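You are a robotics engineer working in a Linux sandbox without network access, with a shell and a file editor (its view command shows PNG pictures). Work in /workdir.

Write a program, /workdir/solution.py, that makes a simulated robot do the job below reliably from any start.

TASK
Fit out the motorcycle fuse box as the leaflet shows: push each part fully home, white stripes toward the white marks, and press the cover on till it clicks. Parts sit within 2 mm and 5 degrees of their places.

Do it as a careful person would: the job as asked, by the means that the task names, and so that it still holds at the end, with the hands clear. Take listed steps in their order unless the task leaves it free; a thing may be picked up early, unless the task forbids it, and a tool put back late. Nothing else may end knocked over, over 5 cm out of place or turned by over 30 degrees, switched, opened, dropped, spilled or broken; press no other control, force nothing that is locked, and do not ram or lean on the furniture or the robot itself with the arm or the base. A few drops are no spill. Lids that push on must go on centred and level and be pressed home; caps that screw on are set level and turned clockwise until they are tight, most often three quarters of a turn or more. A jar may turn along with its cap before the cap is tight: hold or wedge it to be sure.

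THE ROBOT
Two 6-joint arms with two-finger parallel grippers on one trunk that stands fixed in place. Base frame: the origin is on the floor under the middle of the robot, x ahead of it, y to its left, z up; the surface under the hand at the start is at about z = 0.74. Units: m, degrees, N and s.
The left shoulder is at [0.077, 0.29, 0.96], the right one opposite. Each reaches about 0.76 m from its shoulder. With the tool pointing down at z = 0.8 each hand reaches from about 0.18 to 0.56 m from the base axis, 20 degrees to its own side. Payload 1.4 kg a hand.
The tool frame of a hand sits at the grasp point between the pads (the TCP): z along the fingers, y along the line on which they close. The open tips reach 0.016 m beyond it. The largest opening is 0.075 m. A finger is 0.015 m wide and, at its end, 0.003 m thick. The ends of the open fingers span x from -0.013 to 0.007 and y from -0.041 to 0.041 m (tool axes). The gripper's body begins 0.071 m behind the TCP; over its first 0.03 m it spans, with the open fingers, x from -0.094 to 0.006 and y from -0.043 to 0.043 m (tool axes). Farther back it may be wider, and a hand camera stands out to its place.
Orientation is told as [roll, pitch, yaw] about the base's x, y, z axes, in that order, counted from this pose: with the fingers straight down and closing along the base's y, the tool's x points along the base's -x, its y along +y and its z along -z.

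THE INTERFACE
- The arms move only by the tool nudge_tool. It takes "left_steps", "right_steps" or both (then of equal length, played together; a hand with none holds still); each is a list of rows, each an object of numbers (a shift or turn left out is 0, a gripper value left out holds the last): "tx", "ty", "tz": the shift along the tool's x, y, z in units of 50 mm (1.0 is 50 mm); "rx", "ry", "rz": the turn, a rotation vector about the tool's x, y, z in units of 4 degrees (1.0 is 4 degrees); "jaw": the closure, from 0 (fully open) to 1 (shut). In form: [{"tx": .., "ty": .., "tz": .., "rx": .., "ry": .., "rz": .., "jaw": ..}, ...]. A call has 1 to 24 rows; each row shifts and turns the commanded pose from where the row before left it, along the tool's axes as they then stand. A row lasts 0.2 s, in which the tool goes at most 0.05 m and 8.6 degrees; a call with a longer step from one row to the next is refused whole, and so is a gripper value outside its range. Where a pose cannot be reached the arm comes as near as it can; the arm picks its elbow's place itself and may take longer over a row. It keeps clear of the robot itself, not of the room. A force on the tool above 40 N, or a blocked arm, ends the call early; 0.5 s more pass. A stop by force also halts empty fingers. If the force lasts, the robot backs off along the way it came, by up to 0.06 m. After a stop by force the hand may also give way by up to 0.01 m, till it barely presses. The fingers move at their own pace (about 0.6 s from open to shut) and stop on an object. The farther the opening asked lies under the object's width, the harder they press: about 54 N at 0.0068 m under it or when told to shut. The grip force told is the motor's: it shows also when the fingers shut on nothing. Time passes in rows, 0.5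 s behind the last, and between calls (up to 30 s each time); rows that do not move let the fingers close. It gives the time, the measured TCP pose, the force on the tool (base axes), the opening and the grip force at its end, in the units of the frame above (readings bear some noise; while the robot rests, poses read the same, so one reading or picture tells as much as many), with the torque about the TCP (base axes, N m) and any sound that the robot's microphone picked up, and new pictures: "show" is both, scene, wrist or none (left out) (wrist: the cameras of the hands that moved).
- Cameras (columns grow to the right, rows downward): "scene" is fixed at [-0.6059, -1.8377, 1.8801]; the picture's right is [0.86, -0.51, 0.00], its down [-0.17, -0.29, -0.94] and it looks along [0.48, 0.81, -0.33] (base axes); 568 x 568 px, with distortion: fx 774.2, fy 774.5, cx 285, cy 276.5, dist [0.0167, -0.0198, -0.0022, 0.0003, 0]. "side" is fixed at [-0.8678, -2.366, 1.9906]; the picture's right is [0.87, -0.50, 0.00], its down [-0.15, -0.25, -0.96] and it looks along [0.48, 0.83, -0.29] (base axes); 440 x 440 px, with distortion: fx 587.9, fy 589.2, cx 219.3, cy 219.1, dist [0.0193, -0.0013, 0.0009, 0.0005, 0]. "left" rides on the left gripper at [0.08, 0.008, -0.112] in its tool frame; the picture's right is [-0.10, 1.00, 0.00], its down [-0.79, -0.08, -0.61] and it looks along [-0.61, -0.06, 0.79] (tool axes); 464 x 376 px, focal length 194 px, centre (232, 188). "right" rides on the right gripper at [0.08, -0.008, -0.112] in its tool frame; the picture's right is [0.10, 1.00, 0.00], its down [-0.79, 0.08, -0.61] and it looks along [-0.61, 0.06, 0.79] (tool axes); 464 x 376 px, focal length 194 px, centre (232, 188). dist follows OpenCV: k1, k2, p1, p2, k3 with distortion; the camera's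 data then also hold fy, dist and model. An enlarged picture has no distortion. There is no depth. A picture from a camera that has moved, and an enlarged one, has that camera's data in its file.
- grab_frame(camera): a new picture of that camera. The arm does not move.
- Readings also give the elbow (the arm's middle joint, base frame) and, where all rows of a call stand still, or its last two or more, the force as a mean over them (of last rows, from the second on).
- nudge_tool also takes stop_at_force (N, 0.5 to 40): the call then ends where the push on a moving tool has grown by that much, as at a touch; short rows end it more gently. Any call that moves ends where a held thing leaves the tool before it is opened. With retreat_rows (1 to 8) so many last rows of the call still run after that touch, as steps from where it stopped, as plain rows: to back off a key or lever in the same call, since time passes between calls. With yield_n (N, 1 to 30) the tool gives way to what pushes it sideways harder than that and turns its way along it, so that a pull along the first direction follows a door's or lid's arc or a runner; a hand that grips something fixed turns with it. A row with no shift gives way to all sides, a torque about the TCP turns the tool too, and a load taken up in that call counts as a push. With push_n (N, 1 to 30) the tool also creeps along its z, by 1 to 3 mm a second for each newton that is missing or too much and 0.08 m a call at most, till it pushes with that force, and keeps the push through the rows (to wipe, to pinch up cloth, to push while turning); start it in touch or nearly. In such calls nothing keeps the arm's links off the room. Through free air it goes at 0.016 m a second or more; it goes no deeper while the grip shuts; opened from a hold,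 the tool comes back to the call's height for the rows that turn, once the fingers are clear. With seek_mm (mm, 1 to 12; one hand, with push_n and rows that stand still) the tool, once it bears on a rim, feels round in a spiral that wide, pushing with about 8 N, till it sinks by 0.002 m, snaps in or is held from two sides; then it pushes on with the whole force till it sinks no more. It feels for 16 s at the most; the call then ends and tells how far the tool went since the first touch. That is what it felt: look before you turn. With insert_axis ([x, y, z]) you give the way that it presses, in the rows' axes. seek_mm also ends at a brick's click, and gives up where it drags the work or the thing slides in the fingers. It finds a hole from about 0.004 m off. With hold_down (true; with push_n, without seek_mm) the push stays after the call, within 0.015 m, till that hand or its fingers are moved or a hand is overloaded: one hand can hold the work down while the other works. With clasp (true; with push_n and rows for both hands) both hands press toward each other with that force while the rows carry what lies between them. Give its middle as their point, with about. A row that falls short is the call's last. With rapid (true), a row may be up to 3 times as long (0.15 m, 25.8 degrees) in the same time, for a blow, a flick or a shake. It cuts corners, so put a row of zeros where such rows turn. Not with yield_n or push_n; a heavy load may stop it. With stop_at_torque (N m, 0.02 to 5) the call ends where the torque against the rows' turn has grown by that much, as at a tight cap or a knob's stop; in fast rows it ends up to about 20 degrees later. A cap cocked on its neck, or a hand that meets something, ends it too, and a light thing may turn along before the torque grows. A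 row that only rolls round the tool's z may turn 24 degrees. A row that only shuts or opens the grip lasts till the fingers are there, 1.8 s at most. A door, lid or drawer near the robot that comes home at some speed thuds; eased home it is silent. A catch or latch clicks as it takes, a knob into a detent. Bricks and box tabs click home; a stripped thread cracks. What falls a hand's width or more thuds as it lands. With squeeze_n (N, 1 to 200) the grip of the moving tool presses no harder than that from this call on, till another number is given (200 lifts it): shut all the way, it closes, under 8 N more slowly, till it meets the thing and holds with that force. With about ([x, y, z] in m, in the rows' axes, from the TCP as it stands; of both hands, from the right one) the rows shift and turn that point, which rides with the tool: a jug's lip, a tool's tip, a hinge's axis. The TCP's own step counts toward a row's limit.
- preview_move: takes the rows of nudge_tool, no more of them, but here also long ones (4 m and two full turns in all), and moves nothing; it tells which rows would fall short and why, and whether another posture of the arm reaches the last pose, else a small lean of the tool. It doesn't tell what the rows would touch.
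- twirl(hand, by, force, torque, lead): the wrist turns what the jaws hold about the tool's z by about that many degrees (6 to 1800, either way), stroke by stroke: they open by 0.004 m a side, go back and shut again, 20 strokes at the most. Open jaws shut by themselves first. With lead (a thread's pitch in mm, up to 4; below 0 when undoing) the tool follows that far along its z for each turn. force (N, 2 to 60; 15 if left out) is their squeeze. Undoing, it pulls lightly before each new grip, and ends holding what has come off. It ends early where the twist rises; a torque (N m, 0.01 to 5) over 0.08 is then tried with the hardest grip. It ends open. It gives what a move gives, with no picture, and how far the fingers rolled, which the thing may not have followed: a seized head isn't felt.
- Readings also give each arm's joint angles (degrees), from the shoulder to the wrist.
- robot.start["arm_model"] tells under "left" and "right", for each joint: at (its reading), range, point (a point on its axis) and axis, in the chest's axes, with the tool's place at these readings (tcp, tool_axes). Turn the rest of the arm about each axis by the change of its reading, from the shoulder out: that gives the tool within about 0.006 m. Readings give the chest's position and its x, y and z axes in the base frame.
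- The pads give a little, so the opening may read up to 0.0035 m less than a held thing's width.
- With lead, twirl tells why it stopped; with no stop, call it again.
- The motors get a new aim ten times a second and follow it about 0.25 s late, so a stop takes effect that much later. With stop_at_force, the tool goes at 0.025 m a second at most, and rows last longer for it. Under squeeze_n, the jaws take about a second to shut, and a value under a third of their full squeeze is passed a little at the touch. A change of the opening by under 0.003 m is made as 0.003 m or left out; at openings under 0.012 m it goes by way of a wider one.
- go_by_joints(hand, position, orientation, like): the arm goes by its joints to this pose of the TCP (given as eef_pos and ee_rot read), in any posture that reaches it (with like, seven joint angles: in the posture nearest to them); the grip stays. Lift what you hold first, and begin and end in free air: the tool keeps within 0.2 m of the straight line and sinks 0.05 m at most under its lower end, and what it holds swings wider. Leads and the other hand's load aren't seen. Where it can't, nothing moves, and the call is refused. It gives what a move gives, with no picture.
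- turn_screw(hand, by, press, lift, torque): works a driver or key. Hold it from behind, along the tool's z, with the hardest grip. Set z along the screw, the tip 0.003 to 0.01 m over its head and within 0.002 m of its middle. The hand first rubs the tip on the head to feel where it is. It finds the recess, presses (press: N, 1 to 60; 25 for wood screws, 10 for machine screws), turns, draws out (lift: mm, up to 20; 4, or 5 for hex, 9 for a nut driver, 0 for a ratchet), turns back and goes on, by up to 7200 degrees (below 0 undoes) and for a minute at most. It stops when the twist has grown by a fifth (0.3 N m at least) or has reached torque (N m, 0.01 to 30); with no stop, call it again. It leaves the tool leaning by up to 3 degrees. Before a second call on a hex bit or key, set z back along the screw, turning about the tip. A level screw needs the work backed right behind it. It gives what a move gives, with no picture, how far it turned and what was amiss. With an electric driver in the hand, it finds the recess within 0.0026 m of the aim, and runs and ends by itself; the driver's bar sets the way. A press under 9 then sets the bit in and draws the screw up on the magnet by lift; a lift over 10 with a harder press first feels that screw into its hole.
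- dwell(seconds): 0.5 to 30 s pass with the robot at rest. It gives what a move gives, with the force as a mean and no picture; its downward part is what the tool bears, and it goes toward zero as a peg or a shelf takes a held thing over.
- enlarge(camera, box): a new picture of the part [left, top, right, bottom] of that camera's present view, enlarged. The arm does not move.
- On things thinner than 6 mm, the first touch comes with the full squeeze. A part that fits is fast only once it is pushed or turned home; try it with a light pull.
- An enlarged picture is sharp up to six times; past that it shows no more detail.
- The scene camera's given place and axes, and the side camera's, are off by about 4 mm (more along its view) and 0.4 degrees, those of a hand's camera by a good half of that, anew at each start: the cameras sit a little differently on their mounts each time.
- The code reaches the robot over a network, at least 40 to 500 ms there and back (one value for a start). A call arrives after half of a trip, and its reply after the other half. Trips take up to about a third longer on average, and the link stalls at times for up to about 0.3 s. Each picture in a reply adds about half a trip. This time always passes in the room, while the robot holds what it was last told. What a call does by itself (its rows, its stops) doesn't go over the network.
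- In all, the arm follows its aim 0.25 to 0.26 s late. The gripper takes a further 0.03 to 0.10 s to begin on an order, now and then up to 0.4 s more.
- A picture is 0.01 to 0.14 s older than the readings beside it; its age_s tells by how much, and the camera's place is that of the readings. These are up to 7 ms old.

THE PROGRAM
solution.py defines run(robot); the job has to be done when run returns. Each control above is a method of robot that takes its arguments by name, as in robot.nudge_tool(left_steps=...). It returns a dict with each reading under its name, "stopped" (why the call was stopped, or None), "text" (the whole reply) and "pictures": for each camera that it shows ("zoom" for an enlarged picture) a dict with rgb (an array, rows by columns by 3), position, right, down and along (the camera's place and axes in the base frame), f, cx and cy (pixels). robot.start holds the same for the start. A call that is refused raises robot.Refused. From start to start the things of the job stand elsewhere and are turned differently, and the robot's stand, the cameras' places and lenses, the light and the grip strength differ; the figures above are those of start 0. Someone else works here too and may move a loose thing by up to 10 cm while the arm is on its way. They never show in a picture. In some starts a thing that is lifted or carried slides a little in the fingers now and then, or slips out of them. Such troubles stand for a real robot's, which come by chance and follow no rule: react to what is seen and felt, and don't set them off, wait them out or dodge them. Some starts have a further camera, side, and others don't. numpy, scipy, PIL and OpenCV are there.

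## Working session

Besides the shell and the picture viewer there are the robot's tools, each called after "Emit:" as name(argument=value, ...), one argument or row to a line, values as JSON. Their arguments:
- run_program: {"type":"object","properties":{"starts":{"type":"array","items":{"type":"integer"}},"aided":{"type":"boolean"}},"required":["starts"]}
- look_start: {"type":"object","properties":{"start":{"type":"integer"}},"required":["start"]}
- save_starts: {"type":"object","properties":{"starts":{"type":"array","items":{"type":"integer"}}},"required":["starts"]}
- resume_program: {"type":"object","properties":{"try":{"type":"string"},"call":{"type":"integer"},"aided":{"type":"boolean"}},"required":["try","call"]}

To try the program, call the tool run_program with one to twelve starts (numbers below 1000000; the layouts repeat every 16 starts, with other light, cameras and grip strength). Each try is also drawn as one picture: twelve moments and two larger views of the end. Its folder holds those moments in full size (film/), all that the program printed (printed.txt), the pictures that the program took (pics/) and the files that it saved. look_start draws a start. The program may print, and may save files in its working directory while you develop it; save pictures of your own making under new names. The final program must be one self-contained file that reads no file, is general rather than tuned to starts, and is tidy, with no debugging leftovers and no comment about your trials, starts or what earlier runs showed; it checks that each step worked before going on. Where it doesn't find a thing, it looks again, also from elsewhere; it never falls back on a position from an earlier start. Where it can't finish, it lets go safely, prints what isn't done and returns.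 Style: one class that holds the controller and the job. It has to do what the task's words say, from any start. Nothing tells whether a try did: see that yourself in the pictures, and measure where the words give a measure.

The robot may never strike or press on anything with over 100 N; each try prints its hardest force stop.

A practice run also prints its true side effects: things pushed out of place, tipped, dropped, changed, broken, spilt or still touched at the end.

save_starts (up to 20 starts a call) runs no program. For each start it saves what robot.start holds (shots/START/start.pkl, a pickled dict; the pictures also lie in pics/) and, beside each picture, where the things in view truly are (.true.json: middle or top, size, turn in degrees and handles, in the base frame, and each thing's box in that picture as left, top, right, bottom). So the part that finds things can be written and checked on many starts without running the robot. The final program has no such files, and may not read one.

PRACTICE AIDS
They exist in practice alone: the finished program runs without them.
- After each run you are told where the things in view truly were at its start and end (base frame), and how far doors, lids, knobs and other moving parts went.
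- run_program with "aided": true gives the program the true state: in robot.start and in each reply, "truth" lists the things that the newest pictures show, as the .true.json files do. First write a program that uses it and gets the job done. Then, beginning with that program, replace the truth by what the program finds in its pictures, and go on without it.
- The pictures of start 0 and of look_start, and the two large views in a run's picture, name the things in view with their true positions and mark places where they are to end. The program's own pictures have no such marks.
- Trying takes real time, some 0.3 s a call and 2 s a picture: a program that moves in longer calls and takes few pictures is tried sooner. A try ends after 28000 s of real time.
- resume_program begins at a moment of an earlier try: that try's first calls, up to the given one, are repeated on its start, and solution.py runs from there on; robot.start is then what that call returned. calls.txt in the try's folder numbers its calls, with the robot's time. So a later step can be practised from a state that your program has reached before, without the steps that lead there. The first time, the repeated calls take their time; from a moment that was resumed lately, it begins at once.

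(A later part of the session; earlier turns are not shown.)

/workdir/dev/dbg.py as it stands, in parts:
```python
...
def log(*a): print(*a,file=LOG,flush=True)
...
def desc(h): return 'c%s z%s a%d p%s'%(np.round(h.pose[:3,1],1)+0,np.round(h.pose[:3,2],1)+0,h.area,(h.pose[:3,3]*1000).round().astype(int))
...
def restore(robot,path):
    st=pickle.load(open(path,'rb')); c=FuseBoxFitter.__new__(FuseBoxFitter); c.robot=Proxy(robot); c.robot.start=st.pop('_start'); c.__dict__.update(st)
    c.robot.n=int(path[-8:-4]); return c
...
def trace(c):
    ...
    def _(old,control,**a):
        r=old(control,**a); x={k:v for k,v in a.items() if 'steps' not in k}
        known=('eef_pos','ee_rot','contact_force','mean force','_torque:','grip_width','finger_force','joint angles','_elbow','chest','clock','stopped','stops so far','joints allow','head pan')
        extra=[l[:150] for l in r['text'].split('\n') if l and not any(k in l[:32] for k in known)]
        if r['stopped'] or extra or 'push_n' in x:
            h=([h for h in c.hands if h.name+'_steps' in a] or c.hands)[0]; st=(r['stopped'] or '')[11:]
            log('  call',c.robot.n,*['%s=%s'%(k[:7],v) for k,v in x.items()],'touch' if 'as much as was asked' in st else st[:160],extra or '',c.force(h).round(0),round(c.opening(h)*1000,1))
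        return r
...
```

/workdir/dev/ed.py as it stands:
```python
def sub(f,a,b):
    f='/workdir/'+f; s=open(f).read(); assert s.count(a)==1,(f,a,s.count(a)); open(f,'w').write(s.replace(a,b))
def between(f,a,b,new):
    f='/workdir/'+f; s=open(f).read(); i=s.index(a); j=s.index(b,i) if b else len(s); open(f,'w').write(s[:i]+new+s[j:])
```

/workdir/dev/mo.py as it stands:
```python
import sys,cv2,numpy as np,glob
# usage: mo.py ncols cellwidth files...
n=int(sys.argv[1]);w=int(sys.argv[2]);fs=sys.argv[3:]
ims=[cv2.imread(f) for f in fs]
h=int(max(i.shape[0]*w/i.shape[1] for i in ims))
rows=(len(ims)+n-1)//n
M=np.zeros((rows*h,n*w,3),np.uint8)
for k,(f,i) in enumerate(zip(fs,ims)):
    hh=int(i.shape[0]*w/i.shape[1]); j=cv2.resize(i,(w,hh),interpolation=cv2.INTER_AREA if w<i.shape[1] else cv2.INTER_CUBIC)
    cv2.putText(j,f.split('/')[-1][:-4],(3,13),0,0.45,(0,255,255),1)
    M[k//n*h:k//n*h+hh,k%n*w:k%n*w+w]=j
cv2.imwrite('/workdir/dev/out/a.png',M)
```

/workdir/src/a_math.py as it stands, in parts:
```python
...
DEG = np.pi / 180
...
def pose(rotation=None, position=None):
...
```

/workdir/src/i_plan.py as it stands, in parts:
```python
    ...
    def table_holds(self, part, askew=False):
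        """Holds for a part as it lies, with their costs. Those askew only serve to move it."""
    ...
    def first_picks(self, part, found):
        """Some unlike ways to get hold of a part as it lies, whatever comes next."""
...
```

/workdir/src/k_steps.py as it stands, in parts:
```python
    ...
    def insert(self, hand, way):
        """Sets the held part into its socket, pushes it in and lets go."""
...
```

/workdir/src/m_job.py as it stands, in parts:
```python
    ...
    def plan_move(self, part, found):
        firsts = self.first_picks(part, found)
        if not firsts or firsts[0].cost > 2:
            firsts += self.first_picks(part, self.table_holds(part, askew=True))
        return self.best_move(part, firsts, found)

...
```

```bash
cd /workdir; grep -E '^(>>|> seat|> touch|  bear|  call)' runs/032*/trace.txt | cut -c1-130 | sed 's/ None$//' | tr '\n' ';' | sed 's/;>/\n>/g; s/  bear//g'
```

```text
>> ['stopped', 'text', '3.76 times; it has an f, cx and cy of its own', 'pictures'] 3.76 times; it has an f, cx and cy of its own;  call 769 camera=left box=[71.08298165556144, 0.0, 397.4191393142653, 264.4448174130876]  ['1.42 times; it has an f, cx and cy of;  call 772 camera=left box=[195.20375834436737, 111.91632619689659, 275.8339856464299, 177.25461383822312]  ['5.75 times; it has a;  call 774 camera=left box=[188.22810847605712, 121.43243784584263, 277.4510963972592, 193.73382460957538]  ['5.20 times; it has a;  call 779 camera=left box=[187.6697100929059, 131.43015485653422, 284.1841634886687, 209.64014295310062]  ['4.81 times; it has an;  call 781 camera=left box=[185.24300056858738, 131.67448833633526, 281.66509553434673, 209.80963425686437]  ['4.81 times; it has ;  call 784 camera=left box=[185.79967159761432, 131.7976180905604, 282.0867122034225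, 209.82332340906012]  ['4.82 times; it has an;  call 789 camera=right box=[194.70989033729663, 107.1986291703983, 274.43813395520175, 171.80599899870072]  ['5.82 times; it has ;  call 791 camera=right box=[188.52955575855063, 116.32646982943905, 274.8062111966075, 186.2403113051058]  ['5.38 times; it has a;  call 796 camera=right box=[187.00724510132835, 121.20697703412321, 281.09558443370736, 197.4509761482924]  ['4.93 times; it has ;  call 799 camera=right box=[186.18254685640557, 121.13339438828186, 280.3012213321475, 197.40197542896928]  ['4.93 times; it has ;  call 807 camera=right box=[171.10978033549534, 108.05918433254362, 295.8341127482627, 209.12890197737238]  ['3.72 times; it has ;  call 808 camera=left box=[163.29003322927684, 52.0930620533786, 265.05251298336054, 134.55576116444644]  ['4.56 times; it has an
>> hold c[0 -1 0] z[-0.4 0 -0.9] a54 p[ 5  0 22]
>> grip 60.3;  call 810 camera=right box=[170.2842470888403, 109.55147993872266, 294.7228762813685, 210.38967945680588]  ['3.73 times; it has a;  call 811 camera=left box=[179.6100264168025, 54.36153214647115, 276.163655250315, 132.60326585638646]  ['4.80 times; it has an f;  call 815 camera=right box=[170.24257147229565, 108.86193548306895, 294.65195741676695, 209.6764378863474]  ['3.73 times; it has ;  call 816 camera=left box=[182.31609003122304, 56.026818797681024, 277.80903878772074, 133.40903589346362]  ['4.86 times; it has ; 14 [-1 0 17] [0.2 -0.2 3.4 -1.1 -0.5]; 2 [-2 -1 -2] [1.8 0.9 6.3 -1.4 -0.7];  call 821 camera=right box=[174.45761325585497, 72.58068090840091, 290.4038131030422, 166.53708423284576]  ['4.00 times; it has a;  call 822 camera=left box=[181.4772773883708, 55.961129555659355, 277.1387729778319, 133.4799277057399]  ['4.85 times; it has an 
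> seat green fuse not home []
>> stands [0.7 0.2 5.5 0.1 -0.4 -0.2]
> touch_down @822 right green fuse [25 62 -38 61 0 85];  call 827 camera=right box=[185.92706905326594, 106.98970598071564, 263.26040238659925, 169.6563726473823]  ['6.00 times; it has ;  call 829 camera=right box=[186.39796155419927, 117.99636041601963, 272.9746342503987, 188.1533193250088]  ['5.36 times; it has a; 14 [-1 1 6]; 18 [0 0 21]; 22 [-1 0 22]; 26 [-1 -1 25]; 30 [0 0 27]; 34 [-2 -1 33];  call 841 row 5 (right hand): the force on the tool passed its limit at 41 N (the readings are from after the stop); the commande; 2 [0 0 -1];  call 844 camera=right box=[153.91774504679532, 122.81497976883017, 240.9761453070649, 193.36230411766934]  ['5.33 times; it has 
> seat green fuse not home []
> touch_down @844 right green fuse [25 62 -37 59 0 85];  call 847 camera=right box=[188.45798786689178, 108.22749452435089, 265.7913212002251, 170.89416119101756]  ['6.00 times; it has ;  call 849 camera=right box=[185.7213628247843, 114.38341247744407, 272.172453400554, 184.4386065647057]  ['5.37 times; it has an ; 14 [-2 -2 18]; 18 [0 -1 20]; 22 [-1 -1 21]; 26 [-2 -1 27]; 30 [-1 0 27]; 34 [-1 -1 33];  call 862 row 6 (right hand): the force on the tool passed its limit at 41 N (the readings are from after the stop); the commande; 2 [2 1 0];  call 865 camera=right box=[150.65161016498115, 121.85738539288755, 238.00821605491035, 192.64635913127847]  ['5.32 times; it has
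> seat green fuse not home [];  call 870 camera=left box=[61.74841543117296, 0.0, 411.05088077807454, 283.055446056972]  ['1.33 times; it has an f, cx and cy of;  call 873 camera=left box=[199.69054139659227, 124.48266126890876, 277.0238747299256, 187.14932793557543]  ['6.00 times; it has a;  call 875 camera=left box=[188.70402764842822, 127.36434181578323, 272.74591662068326, 195.4672518450244]  ['5.52 times; it has a;  call 880 camera=left box=[186.5629398269144, 135.39302033001823, 279.38204034644775, 210.60849833722625]  ['5.00 times; it has a;  call 882 camera=left box=[187.52582069387688, 135.2936206696751, 280.38088320924453, 210.53824029419715]  ['5.00 times; it has a;  call 891 camera=left box=[67.17761381993179, 0.0, 398.13009674572413, 268.1856327157283]  ['1.40 times; it has an f, cx and cy o;  call 896 camera=right box=[198.1111754085648, 115.60001078796563, 282.1903752359435, 183.7331554756691]  ['5.52 times; it has an;  call 898 camera=right box=[189.85541681927492, 118.62231243668441, 279.3109598348177, 191.11214901824496]  ['5.19 times; it has ;  call 903 camera=right box=[186.85455879783666, 127.34761768349745, 282.54076902576395, 204.88644321302473]  ['4.85 times; it has;  call 905 camera=right box=[185.09777303069149, 127.1672890129988, 280.8391816475572, 204.75084427149343]  ['4.85 times; it has a;  call 908 camera=right box=[185.14088172632447, 123.62462897230986, 281.1802263903571, 201.44961516557768]  ['4.83 times; it has ;  call 913 camera=left box=[197.5529766368094, 123.65645032349737, 274.88630997014275, 186.32311699016404]  ['6.00 times; it has a;  call 915 camera=left box=[187.8482394323863, 120.00172143779676, 273.8123360396858, 189.6622824816429]  ['5.40 times; it has an ;  call 921 camera=left box=[184.39962149238374, 124.42863564153245,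 279.633583208873, 201.60098392903234]  ['4.87 times; it has an;  call 924 camera=left box=[185.34335330753612, 124.34096980761046, 280.6125365507507, 201.54185967711192]  ['4.87 times; it has a;  call 931 camera=left box=[164.59145902698504, 105.91377577500911, 294.4068755756215, 211.1090271161455]  ['3.57 times; it has an;  call 932 camera=right box=[209.0559240746801, 65.0726813725646, 307.44223686060036, 144.79952104391378]  ['4.72 times; it has an
>> hold c[0 1 0] z[0.6 0 -0.8] a53 p[-3  2 22]
>> grip 59.9;  call 939 camera=left box=[166.17228309650795, 105.33724829707143, 295.9524519445932, 210.50393684638186]  ['3.57 times; it has a;  call 940 camera=right box=[196.76737275509834, 63.439344012745146, 289.6557167104081, 138.7109330799789]  ['4.99 times; it has a;  call 942 camera=left box=[167.1103045487806, 104.68692117821159, 296.4188892420651, 209.47146394690765]  ['3.59 times; it has an;  call 943 camera=right box=[196.27906628285817, 63.171298885039555, 289.165377982741, 138.44124112459977]  ['5.00 times; it has a;  call 947 camera=left box=[167.6036861933771, 105.09550958890995, 296.69042941800353, 209.70028427093484]  ['3.59 times; it has a;  call 948 camera=right box=[194.69441083466876, 63.464093779343195, 286.90778542392627, 138.18872491201736]  ['5.03 times; it has; 14 [-4 2 16] [1.1 2 3.2 1.1 -1.1]; 2 [1 -2 5] [2.2 2.4 5.3 1.1 -1.5];  call 953 camera=left box=[160.20599120018468, 65.41610927255354, 286.3779586955108, 167.65891051876608]  ['3.68 times; it has an;  call 954 camera=right box=[194.33874027853008, 62.50160721535952, 286.98024876244244, 137.5731744350816]  ['5.01 times; it has a
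> seat blue fuse not home []
>> stands [0.8 0.2 5.5 0.6 -1.2 0.1]
> touch_down @954 right blue fuse [34 62 -39 65 -1 -87];  call 960 camera=right box=[196.38540174881794, 102.41076872880029, 277.41547264646886, 168.07306755965533]  ['5.72 times; it has;  call 962 camera=right box=[192.7417374182812, 117.29343322454895, 279.1706420280298, 187.33064902900043]  ['5.37 times; it has a; 14 [-2 0 12]; 18 [-2 1 18]; 22 [-1 2 21];  call 970 row 6 (right hand): the force on the tool passed its limit at 40 N (the readings are from after the stop); the commande; 2 [1 1 -1];  call 973 camera=right box=[196.28063513450525, 80.28027509142615, 304.82264175175953, 168.23672872954597]  ['4.28 times; it has 
> seat blue fuse not home []
> touch_down @973 right blue fuse [23 58 -33 58 1 82];  call 979 camera=right box=[186.33381712475128, 106.05105653322167, 263.88568188936, 168.89480901488736]  ['5.98 times; it has an;  call 981 camera=right box=[188.95425449823614, 115.95299201882503, 275.3261720030829, 185.94402861758016]  ['5.38 times; it has ; 14 [-1 0 1]; 18 [-2 -1 21]; 22 [-1 0 22]; 26 [0 0 26]; 30 [-1 -1 27]; 34 [1 0 34]; 38 [1 1 39];  call 991 row 4 (right hand): the force on the tool passed its limit at 43 N (the readings are from after the stop); the commande; 2 [-2 -1 1];  call 994 camera=right box=[174.06883718869818, 103.73921777050722, 278.99621619659683, 188.76657662173545]  ['4.42 times; it has
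> seat blue fuse not home [];  call 999 camera=left box=[51.58925074996807, 0.0, 410.9240459608902, 291.1850926709197]  ['1.29 times; it has an f, cx and cy of;  call 1002 camera=left box=[188.98076800558036, 123.99735217279304, 266.3141013389137, 186.66401883945971]  ['6.00 times; it has ;  call 1004 camera=left box=[188.45025646630785, 127.2854921426605, 276.4772266049443, 198.61769208259005]  ['5.27 times; it has a;  call 1014 camera=left box=[186.19848141183465, 132.6644360591661, 282.49924376932347, 210.70126072816564]  ['4.82 times; it has ;  call 1016 camera=left box=[185.41026841828895, 132.74734372896998, 281.6797231261869, 210.75879840605973]  ['4.82 times; it has ;  call 1020 camera=left box=[183.4663467035203, 130.1596160964889, 280.1146646964462, 208.47808067696332]  ['4.80 times; it has an;  call 1024 camera=right box=[210.39751680320035, 114.31828378447389, 288.9671059779881, 177.98674397783637]  ['5.90 times; it has;  call 1026 camera=right box=[188.23082843025185, 117.85426075490898, 274.8205958305541, 188.0218308896367]  ['5.36 times; it has ;  call 1031 camera=right box=[184.2997842208899, 125.52774847789124, 277.86187373246236, 201.34530377175167]  ['4.96 times; it has;  call 1034 camera=right box=[186.1225180150028, 125.71109090449784, 279.623180633487, 201.47886923326945]  ['4.96 times; it has a;  call 1041 camera=right box=[171.01599779440525, 109.82387256675119, 295.09303345292005, 210.36905663485803]  ['3.74 times; it ha;  call 1042 camera=left box=[154.2331621272558, 19.840501359601987, 267.58913091625425, 111.6979243437904]  ['4.09 times; it has a
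>> hold c[0 -1 0] z[-0.3 0 -1] a59 p[ 3  0 22]
>> grip 60.1;  call 1045 camera=right box=[171.69791885890547, 112.2599422551292, 294.72557699452483, 211.95476867537246]  ['3.77 times; it has;  call 1046 camera=left box=[174.79556435233187, 22.049430440369427, 282.46411776258316, 109.29808579005581]  ['4.31 times; it has;  call 1050 camera=right box=[171.85924526145234, 112.48560737757201, 294.8608214614808, 212.15929843621575]  ['3.77 times; it has;  call 1051 camera=left box=[178.92365606665527, 22.833112261311058, 285.20536570575405, 108.95794593437388]  ['4.36 times; it has; 14 [-3 -1 13] [0.1 -0.2 4.5 1.7 0.7]; 2 [0 0 4] [0.8 0.4 6.1 1.9 0.8];  call 1056 camera=right box=[178.72503671853534, 89.08350980863327, 288.06567700378326, 177.68713210874796]  ['4.24 times; it has;  call 1057 camera=left box=[176.56805375659243, 22.339363176520322, 283.69070587701447, 109.14565023962095]  ['4.33 times; it has
> seat orange fuse not home []
>> stands [-0.5 0.1 4.8 -0.2 -0.5 -0.1]
> touch_down @1057 right orange fuse [20 60 -36 64 0 79];  call 1062 camera=right box=[189.31575623334106, 106.23027462448708, 266.6490895666744, 168.89694129115375]  ['6.00 times; it has;  call 1064 camera=right box=[188.99034535330247, 116.73183137604488, 274.83924546518347, 186.29904353567255]  ['5.40 times; it ha; 14 [-2 -1 15]; 18 [0 -1 20]; 22 [0 0 22]; 26 [1 0 25]; 30 [0 0 28]; 34 [-1 0 32]; 38 [1 1 39];  call 1076 row 3 (right hand): the force on the tool passed its limit at 49 N (the readings are from after the stop); the command; 2 [2 -1 6];  call 1079 camera=right box=[177.79840259214117, 112.17737704051467, 276.4061360665439, 192.08364382149625]  ['4.71 times; it has
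> seat orange fuse not home []
> touch_down @1079 right orange fuse [20 61 -37 64 0 79];  call 1084 camera=right box=[190.574834338582, 107.34709512776736, 267.90816767191535, 170.01376179443403]  ['6.00 times; it has ;  call 1086 camera=right box=[185.37248077235262, 116.86031342036645, 271.5834471584294, 186.7209241125321]  ['5.38 times; it has ; 14 [-1 -2 15]; 18 [-1 -2 18];  call 1093  ['heard: snap'] [-1 -1 22] 0.0; 22 [-1 -1 22]; 2 [-1 0 0];  call 1096 camera=right box=[180.34389423927203, 97.26778994386635, 283.8085804876871, 181.10986328309923]  ['4.48 times; it has 
> seat orange fuse HOME ['heard: snap'];  call 1101 camera=left box=[51.95188491697962, 0.0, 403.28232396784205, 284.6988040584575]  ['1.32 times; it has an f, cx and cy ;  call 1104 camera=left box=[191.52005377699706, 120.0871208263313, 270.4640882294347, 184.05901081365147]  ['5.87 times; it has a;  call 1106 camera=left box=[192.741251892523, 128.09646041794394, 278.61028397112113, 197.67998641267005]  ['5.40 times; it has a;  call 1111 camera=left box=[188.08804992231495, 134.8522298773953, 283.37044128088854, 212.06382287486014]  ['4.87 times; it has ;  call 1113 camera=left box=[186.1848606665724, 135.04749370298788, 281.3893723577256, 212.19597731478447]  ['4.87 times; it has a;  call 1116 camera=left box=[188.02650213585505, 135.55320358067797, 282.23819174419793, 211.8971589529558]  ['4.93 times; it has ;  call 1121 camera=right box=[185.69661566706003, 99.81878747122116, 264.7865540553877, 163.9089099583142]  ['5.87 times; it has a;  call 1123 camera=right box=[191.8423854462989, 116.2005329941404, 278.0669577218925, 186.07216914850073]  ['5.38 times; it has a;  call 1126 camera=right box=[185.75590864761787, 123.73549910673478, 279.6423363237301, 199.8158801546188]  ['4.94 times; it has ;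  call 1129 camera=right box=[186.10258668753713, 123.76777069202143, 279.9774484681402, 199.8387793763032]  ['4.94 times; it has ;  call 1137 camera=right box=[169.63937152920406, 106.82868442417188, 294.64996761131374, 208.130374352778]  ['3.71 times; it has ;  call 1138 camera=left box=[159.7715670348424, 14.252080563899554, 273.4635993318062, 106.38183087350818]  ['4.08 times; it has a
>> hold c[0 -1 0] z[-0.4 0 -0.9] a46 p[ 4 -1 23]
>> grip 60.1;  call 1140 camera=right box=[172.23686034682845, 108.28032037449309, 295.51149280005416, 208.1752811555553]  ['3.76 times; it has;  call 1141 camera=left box=[172.55055795273034, 15.64626728475369, 283.7821220984339, 105.78218995454796]  ['4.17 times; it has a;  call 1144 camera=right box=[172.1907785202898, 108.040674016775, 295.56739482080184, 208.01827688098302]  ['3.76 times; it has a;  call 1145 camera=left box=[176.23776025320493, 16.3066779675696, 286.1349503345971, 105.3612975162839]  ['4.22 times; it has an ; 14 [-2 -1 13] [0.1 0 4.6 1.4 0.1]; 2 [-3 -1 0] [1.5 0.7 6.6 1.6 0.2];  call 1150 camera=right box=[178.62329555977539, 78.15885052844227, 291.9075743588435, 169.9581799001009]  ['4.10 times; it has a;  call 1151 camera=left box=[176.10407313237536, 15.500133068962327, 286.3747389865852, 104.85739677840823]  ['4.21 times; it has 
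> seat yellow fuse not home []
>> stands [0.4 0 5 -0.2 -0.5 -0.2]
> touch_down @1151 right yellow fuse [17 58 -32 62 0 77];  call 1156 camera=right box=[189.44700112352672, 105.18678610416059, 266.78033445686003, 167.85345277082726]  ['6.00 times; it ha;  call 1158 camera=right box=[189.77295489729022, 116.78407575916239, 275.7376610421549, 186.44513073862174]  ['5.40 times; it has; 14 [1 1 17]; 18 [-2 -1 15]; 22 [-1 0 23]; 26 [-1 0 26]; 30 [0 0 28]; 34 [-2 1 32]; 38 [-2 0 38];  call 1170 row 3 (right hand): the force on the tool passed its limit at 44 N (the readings are from after the stop); the command; 2 [0 -1 2];  call 1173 camera=right box=[171.4979319515197, 118.53749899061228, 266.78288078206623, 195.75116442226204]  ['4.87 times; it has
> seat yellow fuse not home []
> touch_down @1173 right yellow fuse [17 60 -36 63 1 70];  call 1178 camera=right box=[188.22912032954937, 107.3479644472999, 265.5624536628827, 170.01463111396657]  ['6.00 times; it has ;  call 1180 camera=right box=[187.15700835477742, 114.94650386476324, 273.03327395915574, 184.5358915096905]  ['5.40 times; it has; 14 [1 1 16]; 18 [1 1 17]; 22 [-1 0 21]; 26 [0 0 26]; 30 [1 1 28]; 34 [-2 0 31]; 38 [-2 0 38];  call 1193 row 2 (right hand): the force on the tool passed its limit at 41 N (the readings are from after the stop); the command; 2 [-3 -2 2];  call 1196 camera=right box=[175.5427262604502, 114.00193767320161, 273.15179104703407, 193.09893844853684]  ['4.75 times; it has
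> seat yellow fuse not home [];  call 1201 camera=left box=[36.45153983940125, 0.0, 412.8329082241049, 304.9986950703633]  ['1.23 times; it has an f, cx and cy o;  call 1204 camera=left box=[185.47162609623902, 118.70521732868258, 263.43735782678897, 181.88434476550754]  ['5.95 times; it has;  call 1206 camera=left box=[185.07726626732583, 119.28214800982649, 272.5694864034426, 190.18101605116254]  ['5.30 times; it has ;  call 1211 camera=left box=[183.33421452091804, 132.0227948005408, 279.2775559684042, 209.76998528384854]  ['4.83 times; it has a;  call 1213 camera=left box=[185.4783173836222, 131.79650092400126, 281.49879344059207, 209.60619703913198]  ['4.83 times; it has ;  call 1222 camera=left box=[71.27454797886801, 0.0, 394.30924335234306, 261.76949452678144]  ['1.44 times; it has an f, cx and cy;  call 1226 camera=left box=[196.14989862598378, 126.64953375820421, 273.4832319593171, 189.31620042487089]  ['6.00 times; it has ;  call 1228 camera=left box=[188.97490180917765, 127.92949972369523, 275.24229434830966, 197.83583505712977]  ['5.38 times; it has;  call 1237 camera=left box=[185.5383043636129, 134.9969596046492, 280.90763889868845, 212.27900655548626]  ['4.86 times; it has a;  call 1239 camera=left box=[186.0730774327004, 134.94336735495173, 281.4620870156419, 212.2413578790595]  ['4.86 times; it has an;  call 1243 camera=left box=[183.06961605668704, 131.3010123741515, 279.0148400891844, 209.04972840048555]  ['4.84 times; it has a;  call 1248 camera=right box=[170.70652839867364, 99.0161258762691, 257.9966645619886, 169.7512362155071]  ['5.31 times; it has an;  call 1250 camera=right box=[191.4093841243945, 111.18902988139487, 279.97546123417646, 182.9580923669078]  ['5.24 times; it has ;  call 1256 camera=right box=[188.8705160607867, 118.8298680125034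, 283.94697238150627, 195.87458261722443]  ['4.88 times; it has ;  call 1259 camera=right box=[185.92876601133477, 118.58822475180685, 281.0824938330588, 195.69555591768665]  ['4.88 times; it has;  call 1267 camera=right box=[170.23584261862152, 103.82685627049094, 296.7374876770057, 206.3368100246988]  ['3.67 times; it has ;  call 1268 camera=left box=[146.26211070145493, 0.0, 277.1827307829551, 106.09084730742254]  ['3.54 times; it has an f, cx and cy
>> hold c[0 -1 0] z[-0.4 0 -0.9] a37 p[ 3  0 24]
>> grip 59.6;  call 1275 camera=right box=[171.1421347058857, 105.8460991308178, 296.8972271850695, 207.75108786394946]  ['3.69 times; it has a;  call 1276 camera=left box=[171.69615760383823, 0.0, 292.2885874077611, 97.72145173766164]  ['3.85 times; it has an f, cx and cy ;  call 1279 camera=right box=[170.86741173089297, 105.75068158768573, 297.55787778709146, 208.41364546081206]  ['3.66 times; it ha;  call 1280 camera=left box=[172.20577320370091, 0.0, 291.96231387415503, 97.04409330191969]  ['3.87 times; it has an f, cx and cy;  call 1284 camera=right box=[171.0117073382599, 105.25639352547765, 297.9486008879012, 208.11904864329045]  ['3.66 times; it has ;  call 1285 camera=left box=[174.42704500540322, 0.0, 292.8284843926973, 95.94599398625557]  ['3.92 times; it has an f, cx and cy ; 14 [-3 -1 16] [0.1 -0.1 4 1.4 0.9]; 2 [-2 -1 1] [1.4 0.5 5.4 1.7 1];  call 1290 camera=right box=[176.01516746397343, 69.8731802289762, 294.773941260607, 166.10873830555855]  ['3.91 times; it has an;  call 1291 camera=left box=[174.29063193843587, 0.0, 292.79923308535757, 96.03283196388483]  ['3.92 times; it has an f, cx and cy
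> seat purple fuse not home []
>> stands [0.6 0 5 0.3 -0.6 0]
> touch_down @1291 right purple fuse [25 63 -41 70 0 -67];  call 1296 camera=right box=[191.68892056708876, 105.47793551007841, 269.0222539004221, 168.14460217674508]  ['6.00 times; it has;  call 1298 camera=right box=[189.82554125308036, 116.79697787024317, 276.4870457556442, 187.0226797947346]  ['5.35 times; it has ; 14 [-2 -4 14]; 18 [2 -1 20]; 22 [-2 -2 20]; 26 [1 0 26]; 30 [2 1 29]; 34 [-1 -1 29];  call 1309 row 5 (right hand): the force on the tool passed its limit at 40 N (the readings are from after the stop); the command; 2 [2 1 0];  call 1312 camera=right box=[204.43704863649043, 145.75779453042287, 283.36650619406964, 209.71787220639226]  ['5.87 times; it ha
> seat purple fuse not home []
> touch_down @1312 right purple fuse [25 63 -40 69 0 -67];  call 1317 camera=right box=[194.77463724522133, 104.30699904427057, 272.10797057855467, 166.97366571093724]  ['6.00 times; it ha;  call 1319 camera=right box=[189.4134118659338, 117.59669055435145, 276.17169595079247, 187.90081731277138]  ['5.35 times; it has; 14 [-3 0 13];  call 1324  ['heard: snap'] [0 1 18] 0.0; 18 [0 1 18]; 2 [1 1 3];  call 1327 camera=right box=[181.9417047034239, 95.8579492451639, 285.50869552545794, 179.7829245664673]  ['4.48 times; it has an
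> seat purple fuse HOME ['heard: snap'];
```

```bash
cd /workdir && python3 - <<'E'
import sys; sys.path.insert(0,'dev')
from ed import *
sub('dev/dbg.py',"        known=('eef_pos'","        if control=='enlarge':\n            if 'heard' in r['text']: log('  heard in look')\n            return r\n        known=('eef_pos'")
E
R=runs/032_start72; grep -v "camera=" $R/trace.txt | awk '/^> touch/{p=1} /^> seat/{if(p)print; p=0} p' | grep -vE "bear|call|settle" | cut -c1-75 | tr '\n' ';' | sed 's/;> touch_down/\n/g' | cut -c1-330 | head -10
```

```text
> touch_down @822 right green fuse [25 62 -38 61 0 85];  d018 track s0.91 n89 [0.3 0.3 -0.1 0 0.3 0];  d019 track s0.93 n78 [-0.4 -0.3 0.2 -0.2 0 0];  d020 place_o s0.15 n32 [0.6 1.9 -9.5 -0.7 0.3 0];  over None;> seat green fuse not home []
 @844 right green fuse [25 62 -37 59 0 85];  d021 track s0.67 n51 [-1.7 8.2 -2.8 -0.4 0.2 0.6];  d022 track s0.61 n52 [-1.4 0.9 -1 -0.1 0 0.1];  d023 place_o s0.16 n29 [-0.1 1.4 -11.4 -0.5 -0.1 -0.1];  over None;> seat green fuse not home []
 @954 right blue fuse [34 62 -39 65 -1 -87];  d047 track s0.95 n88 [-0.2 0.4 -1.2 0.2 -0.5 -0.3];  d048 track s0.92 n80 [0.2 0.4 1.2 -0.2 -0.1 0];  d049 place_o s0.58 n77 [0.5 3.2 6.5 1.5 0.4 0.2];  over [0.7 2.8 7.4 1.4 0.3 0.1];> seat blue fuse not home []
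 @973 right blue fuse [23 58 -33 58 1 82];  d050 track s0.59 n85 [-0.5 3.3 -3.6 -4.7 -0.5 -0.5];  d051 track s0.40 n77 [-0.8 -1.1 0.2 -0.1 0 0.1];  d052 place_o s0.02 n66 [0.1 0 0.5 0 0 0];  over None;> seat blue fuse not home []
 @1057 right orange fuse [20 60 -36 64 0 79];  d070 track s0.96 n89 [-0.4 -0.4 0.5 -0.1 0.6 -0.1];  d071 track s0.93 n77 [0 -0.2 -1 0 0.1 0];  d072 place_o s0.79 n53 [0.8 0.5 2.3 -0.8 1 2.1];  over [0.8 0.5 2.3 -0.6 0.7 1.8];> seat orange fuse not home []
 @1079 right orange fuse [20 61 -37 64 0 79];  d073 track s0.74 n91 [0 0.4 2.7 -1.2 1 0.5];  d074 track s0.75 n78 [-0.9 0.6 -0.1 -0.6 0.3 0.1];  d075 place_o s0.98 n67 [-0.3 0.3 0.7 0.5 -0.6 -0.1];  over [-0.2 0.2 0.5 0.5 -0.5 -0.1];> seat orange fuse HOME ['heard: snap']
 @1151 right yellow fuse [17 58 -32 62 0 77];  d093 track s0.96 n91 [-0.5 0.1 0.5 -0.2 0.4 0];  d094 track s0.95 n78 [0 -0.3 -0.6 0 -0.1 0];  d095 place_o s0.95 n61 [0.4 -0.1 4.6 1.3 2.5 0.4];  over [0.4 0 4.8 1.1 1.8 0.4];> seat yellow fuse not home []
 @1173 right yellow fuse [17 60 -36 63 1 70];  d096 track s0.95 n90 [-0.8 -0.1 0.1 -0.2 2 -0.3];  d097 track s0.94 n77 [0.4 -0.4 -0.1 -0.1 0.3 -0.2];  d098 place_o s0.19 n33 [1 1.2 -0.8 -0.1 0.1 -0.1];  over None;> seat yellow fuse not home []
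 @1291 right purple fuse [25 63 -41 70 0 -67];  d122 track s0.93 n89 [-0.7 0.8 -0.3 -0.6 0.2 0.3];  d123 track s0.91 n81 [0.1 -0.3 -1.1 -0.1 0.3 0];  d124 place_o s0.97 n24 [-0.6 0.2 2.3 0.8 -1.8 0.2];  over None;> seat purple fuse not home []
 @1312 right purple fuse [25 63 -40 69 0 -67];  d125 track s0.92 n88 [-1.6 0.8 1.7 0.5 -0.7 0.6];  d126 track s0.90 n79 [0.4 0.2 0.9 -0.2 -0.3 0.1];  d127 place_o s0.94 n66 [-0.7 0.2 0 -1.1 -2 0.6];  over [-0.7 0.1 0.3 -0.9 -1.6 0.7];> seat purple fuse HOME ['heard: snap'];
```

```bash
cd /workdir && R=runs/032_start72; python3 dev/mo.py 4 460 $R/d019* $R/d020* $R/d048* $R/d049* $R/d071* $R/d072* $R/d094* $R/d095* $R/d097* $R/d098* $R/d123* $R/d124*
```

```text
(no output)
```

View /workdir/dev/out/a.png

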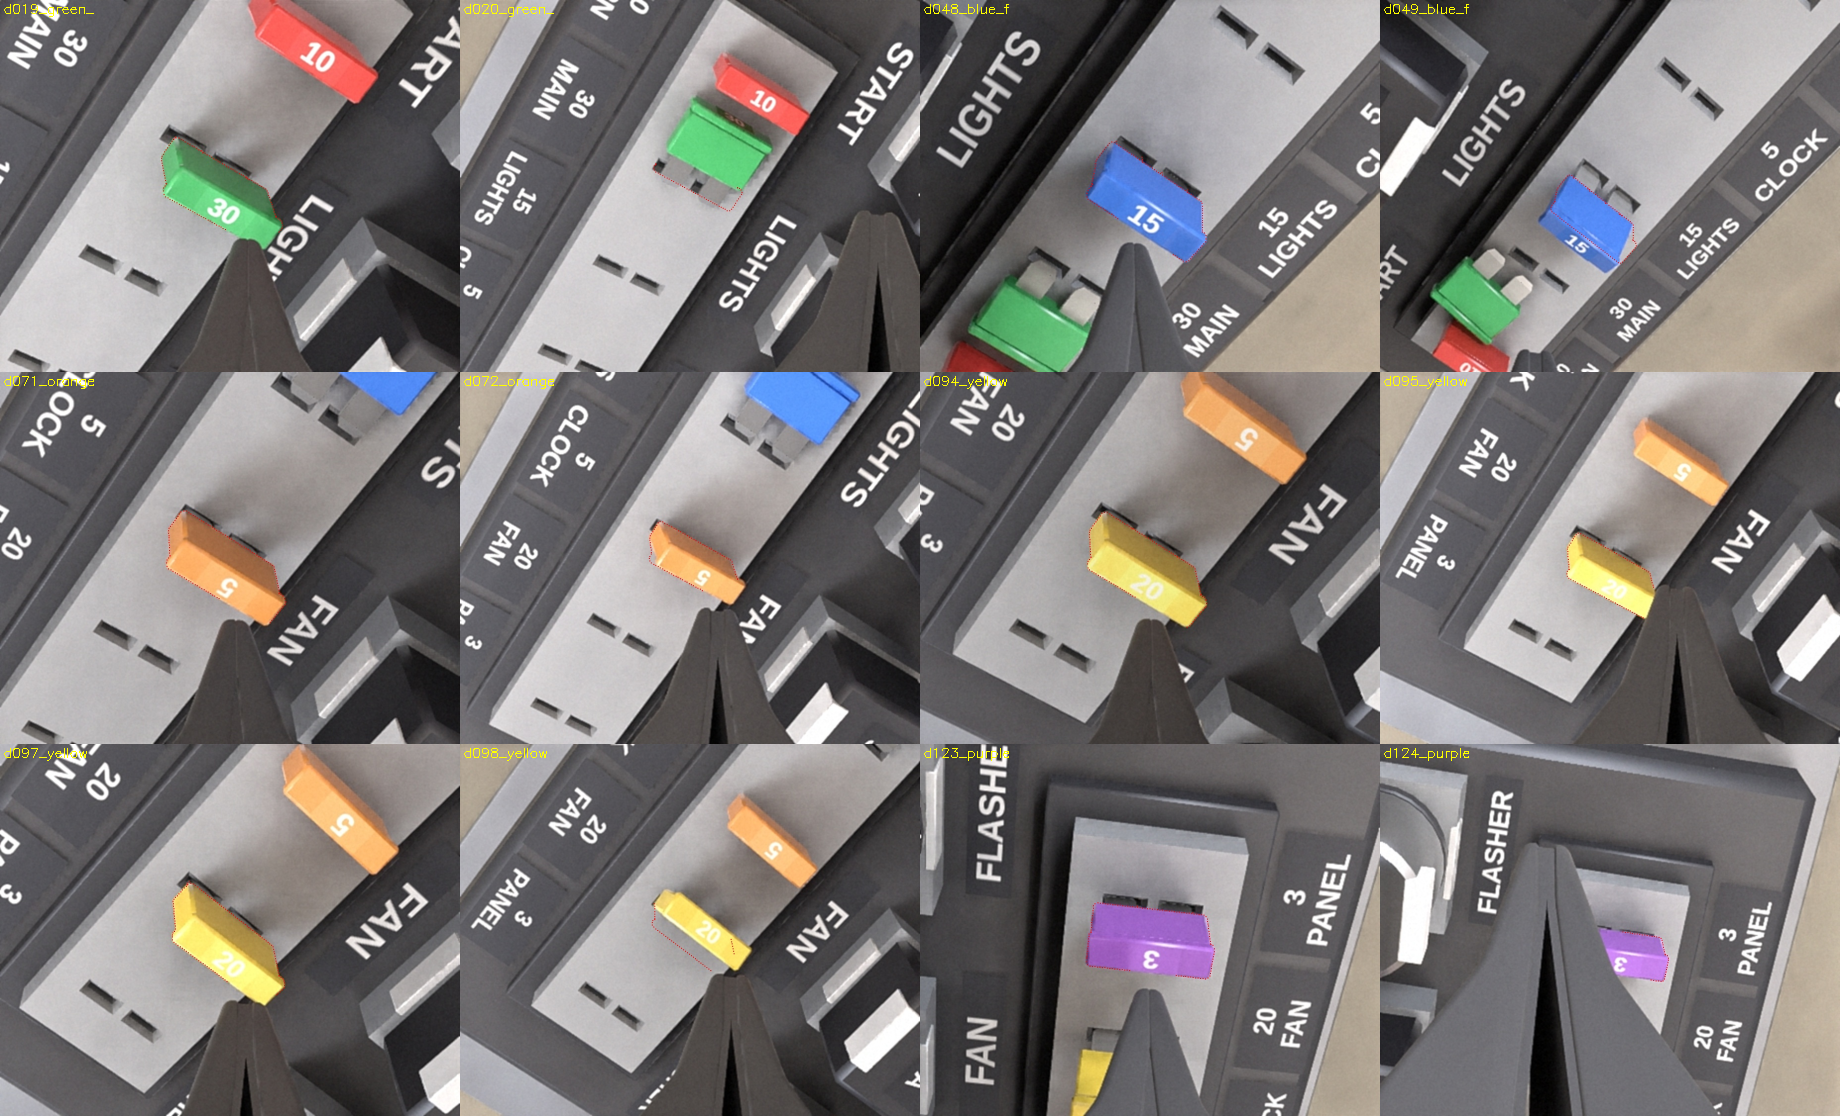

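```bash
cd /workdir && R=runs/030_start64; for n in "orange fuse/,/^## call.*yellow" "purple fuse t=1985/,/^## call.*cover"; do sed -n "/^## call.*$n/p" $R/trace.txt | sed -n '/> hand_over/,/> insert/p' | cut -c1-150; done; grep -h "^> hand_over\|^> insert" runs/030*/trace.txt | grep -A1 "hand_over" | grep -oE "(-> .*|insert.*a[0-9]+ p\[[^]]*\])" | sed -E 's/c\[[^]]*\] z\[[^]]*\]//; s/insert @[0-9]+ (left|right)/=>/' | tr '\n' ' ' | sed 's/-> /\n/g' | tr -s ' ' | tr '\n' '|'
```

```text
> hand_over @931 left c[-1 0 0] z[0 -1 0] a34 p[-1 13  1] -> c[0 1 0] z[0.4 0 -0.9] a70 p[-4  0 21] 2.4
  d222 check_g s0.89 n121 [-1.1 0.4 -0.4 0.1 -0.1 -0.2]
  d223 track s0.92 n61 [1.7 -1.8 2.3 -0.8 0.1 0.4]
  d224 track s0.93 n73 [-1.6 1.3 0.1 -0.2 0 0.1]
  settle [-2.1 -3.5 0] [-0.9 -1.1 -1.2] [-0.9 -0.6 -1]
  settle [-1.9 -2.5 1]R [-0.7 -0.5 -1.5] [-0.9 -0.5 -1.4] [-0.7 -0.2 -0.9]
  d225 shut at [-1.3 -0.6 2.2 -0.9 0.3 0] [-2 -4 1] 4.5
  d226 check_g s0.87 n56 [0.7 2.3 -1.3 0.8 -0.5 0.7]
> insert @952 right c[0 1 0] z[0.4 0 -0.9] a10 p[-6  0 26] 4.4 [22 45 -5 32 -8 22]
> hand_over @1180 left c[1 0 0] z[0 1 0] a40 p[  0 -13   2] -> c[0 1 0] z[0.2 0 -1] a78 p[-2  0 21] 2.4
  d288 check_g s0.90 n119 [0.1 0.1 -0.4 0 -0.2 0.1]
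  d289 track s0.94 n61 [-0.8 1.2 2 0.1 0.6 -1.2]
  d290 track s0.92 n70 [0.2 -0.1 -0.1 -0.6 0.5 -0.3]
  settle [-1.2 -2.8 5] [0.7 0.3 1.8] [0.5 0.8 1.4] [0.4 0.9 1.5]
  settle [-1.4 -2.2 4.7] [0.3 -0.3 1.8] [0.7 0.3 1.6] [0.3 0.7 1.4]
  d291 shut at [-1 -2.3 3.4 0.5 0.4 0.5] [-3 -4 5] 4.5
  d292 check_g s0.89 n50 [0.6 1.3 -0.5 0.7 -1 -0.1]
> insert @1202 right c[0 1 0] z[0.2 0 -1] a14 p[-3  0 26] 3.0 [14 47 -10 40 -2 15]
| a214 p[-12 0 37] 3.8 => a231 p[-11 0 36] | a54 p[-4 0 27] 2.3 => a49 p[-6 1 27] | a117 p[-6 0 32] 2.2 => a149 p[-8 0 30] | a121 p[-7 0 30] 2.9 => a138 p[-6 0 29] | a155 p[-4 1 38] 1.6 => a183 p[-4 0 36] | a61 p[-5 0 21] 2.1 => a63 p[-4 0 21] | a70 p[-4 0 21] 2.2 => a84 p[-5 0 20] | a70 p[-4 0 21] 2.2 => a76 p[-3 -1 21] | a70 p[-4 0 21] 2.4 => a10 p[-6 0 26] | a41 p[ 2 0 24] 2.3 => a34 p[ 3 -1 24] | a78 p[-2 0 21] 2.4 => a14 p[-3 0 26] | a157 p[-4 0 44] 2.4 => a166 p[-3 1 44] | a49 p[-6 0 26] 2.5 => a44 p[-6 0 27] | a114 p[-4 0 31] 2.0 => a123 p[-4 0 31] | a115 p[-6 0 31] 2.1 => a115 p[-6 0 31] | a123 p[-4 0 32] 1.8 => a159 p[-6 -1 30] | a155 p[-4 1 38] 1.4 => a136 p[-5 1 39] | a61 p[ 5 0 21] 2.0 => a57 p[ 5 0 21] | a70 p[ 4 0 21] 2.4 => a48 p[ 4 0 23] 
```

```bash
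cd /workdir && R=runs/030_start72; sed -n '/^## call 175/,/^## call 407/p' $R/trace.txt | grep -E "^(>|!!|##)|find" | cut -c1-150; cat > dev/st.py <<'E'
import sys,os,glob,pickle,time
sys.path.insert(0,'/workdir/dev')
exec(''.join(open(f).read() for f in sorted(glob.glob('/workdir/src/*.py'))))
os.chdir('/workdir/dev/out'); exec(open('/workdir/dev/dbg.py').read()); os.chdir('/workdir')
class Fake:
    start=None; Refused=KeyError
    def preview_move(s,**k): return {'text':''}
def load(d,n): return restore(Fake(),glob.glob('/workdir/runs/%s*/state_%04d.pkl'%(d,n))[0])
E
cat > /tmp/t.py <<'E'
exec(open('/workdir/dev/st.py').read())
c=load('030_start72',175); p=c.parts[1]; F=c.table_holds(p); f=c.first_picks(p,F); print([(x.hand.name,round(x.cost,1),desc(x.hold)) for x in f]); a=c.first_picks(p,c.table_holds(p,True)); print([(x.hand.name,round(x.cost,1),desc(x.hold)) for x in a]); print(c.plan_move(p,F) is not None)
print([(h.name,(h.base[:3,3]*1000).round(),(h.zeros/DEG).round(1)) for h in c.hands],c.box.pose[:3,3],p.pose[:3,3])
E
OMP_NUM_THREADS=1 python3 /tmp/t.py
```

```text
## call 175 diode t=254 cpu=35
> drag @178 diode
!! TROUBLE @178 diode it is out of reach bring_out/drag
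  d024 find diode [703 -81] s0.86 e43 s0.66 e24 s0.68 e19 n106 up [1 0 0] z-1 True 1s
> drag @185 diode
!! TROUBLE @185 diode it is out of reach bring_out/drag
  d025 find diode [702 -82] s0.85 e42 s0.64 e23 s0.66 e18 n105 up [1 0 0] z-0 True 1s
> drag @192 diode
!! TROUBLE @192 diode it is out of reach bring_out/drag
  d026 find diode [700 -78] s0.93 e49 s0.70 e30 s0.62 e15 n102 up [1 0 0] z0 True 1s
> pick_up @198 diode right c[0 1 0.2] z[-0.8 0.1 -0.6] a15 p[14 -3 26] 3.0 [709 -78 747]
> lay_down @208 right [364 -31 746]
  d030 find diode [357 -25] s0.88 e46 s0.65 e22 s0.60 e14 n107 up [-1 0 0] z-0 True 1s
## call 220 fan relay t=347 cpu=70
> pick_up @223 fan relay right c[0 0 1] z[0.7 0.7 0] a313 p[-13  -3   8] 1.0 [717 -322 754]
> lay_down @236 right [336 54 754]
  d034 find fan relay [330 67] s0.96 e79 s0.79 e52 s0.79 e49 n156 up [0 -1 0] z-1 True 1s
## call 252 ignition module t=405 cpu=76
> pick_up @254 ignition module right c[0 1 0] z[-1 0 0] a264 p[11  0 14] 2.6 [472 -199 753]
> hand_over @265 right c[0 1 0] z[-1 0 0] a292 p[10  0 15] -> c[0 1 0] z[0.8 0 -0.7] a157 p[-4  0 44] 2.4
> insert @284 left c[0 1 0] z[0.8 0 -0.7] a166 p[-3  1 44] 1.5 [-37 65 -39 20 28 -31]
> seat ignition module HOME ['heard: snap']
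## call 322 diode t=501 cpu=82
> pick_up @327 diode right c[0 1 0] z[0.8 0 -0.6] a131 p[-9  0 16] 2.9 [366 -27 746]
!! TROUBLE @335 diode the fingers came down on something fit/fetch/pick_up/come_down_on
  d058 find diode [355 -28] s0.87 e49 s0.66 e22 s0.64 e17 n116 up [1 0 0] z1 True 1s
> pick_up @342 diode left c[0 1 0] z[-1 0 -0.3] a31 p[18  0  4] 3.2 [366 -26 747]
> hand_over @356 left c[0 1 0] z[-1 0 -0.3] a33 p[17  0  4] -> c[0 1 0] z[0.6 0 -0.8] a49 p[-6  0 26] 2.5
> insert @371 right c[0 1 0] z[0.6 0 -0.8] a44 p[-6  0 27] 1.4 [20 59 -27 25 -12 16]
> seat diode HOME ['heard: snap']
## call 407 start relay t=636 cpu=102
[]
[]
False
[('left', array([-4, -37, -2]), array([5.3, 0.5, 0.1, 0.9, -1.2, 5.2])), ('right', array([33, -44, 0]), array([4.5, 0.3, 0.1, -1.9, 0.7, 0.2]))] [0.57 -0.07 0.74] [0.71 -0.08 0.75]
```

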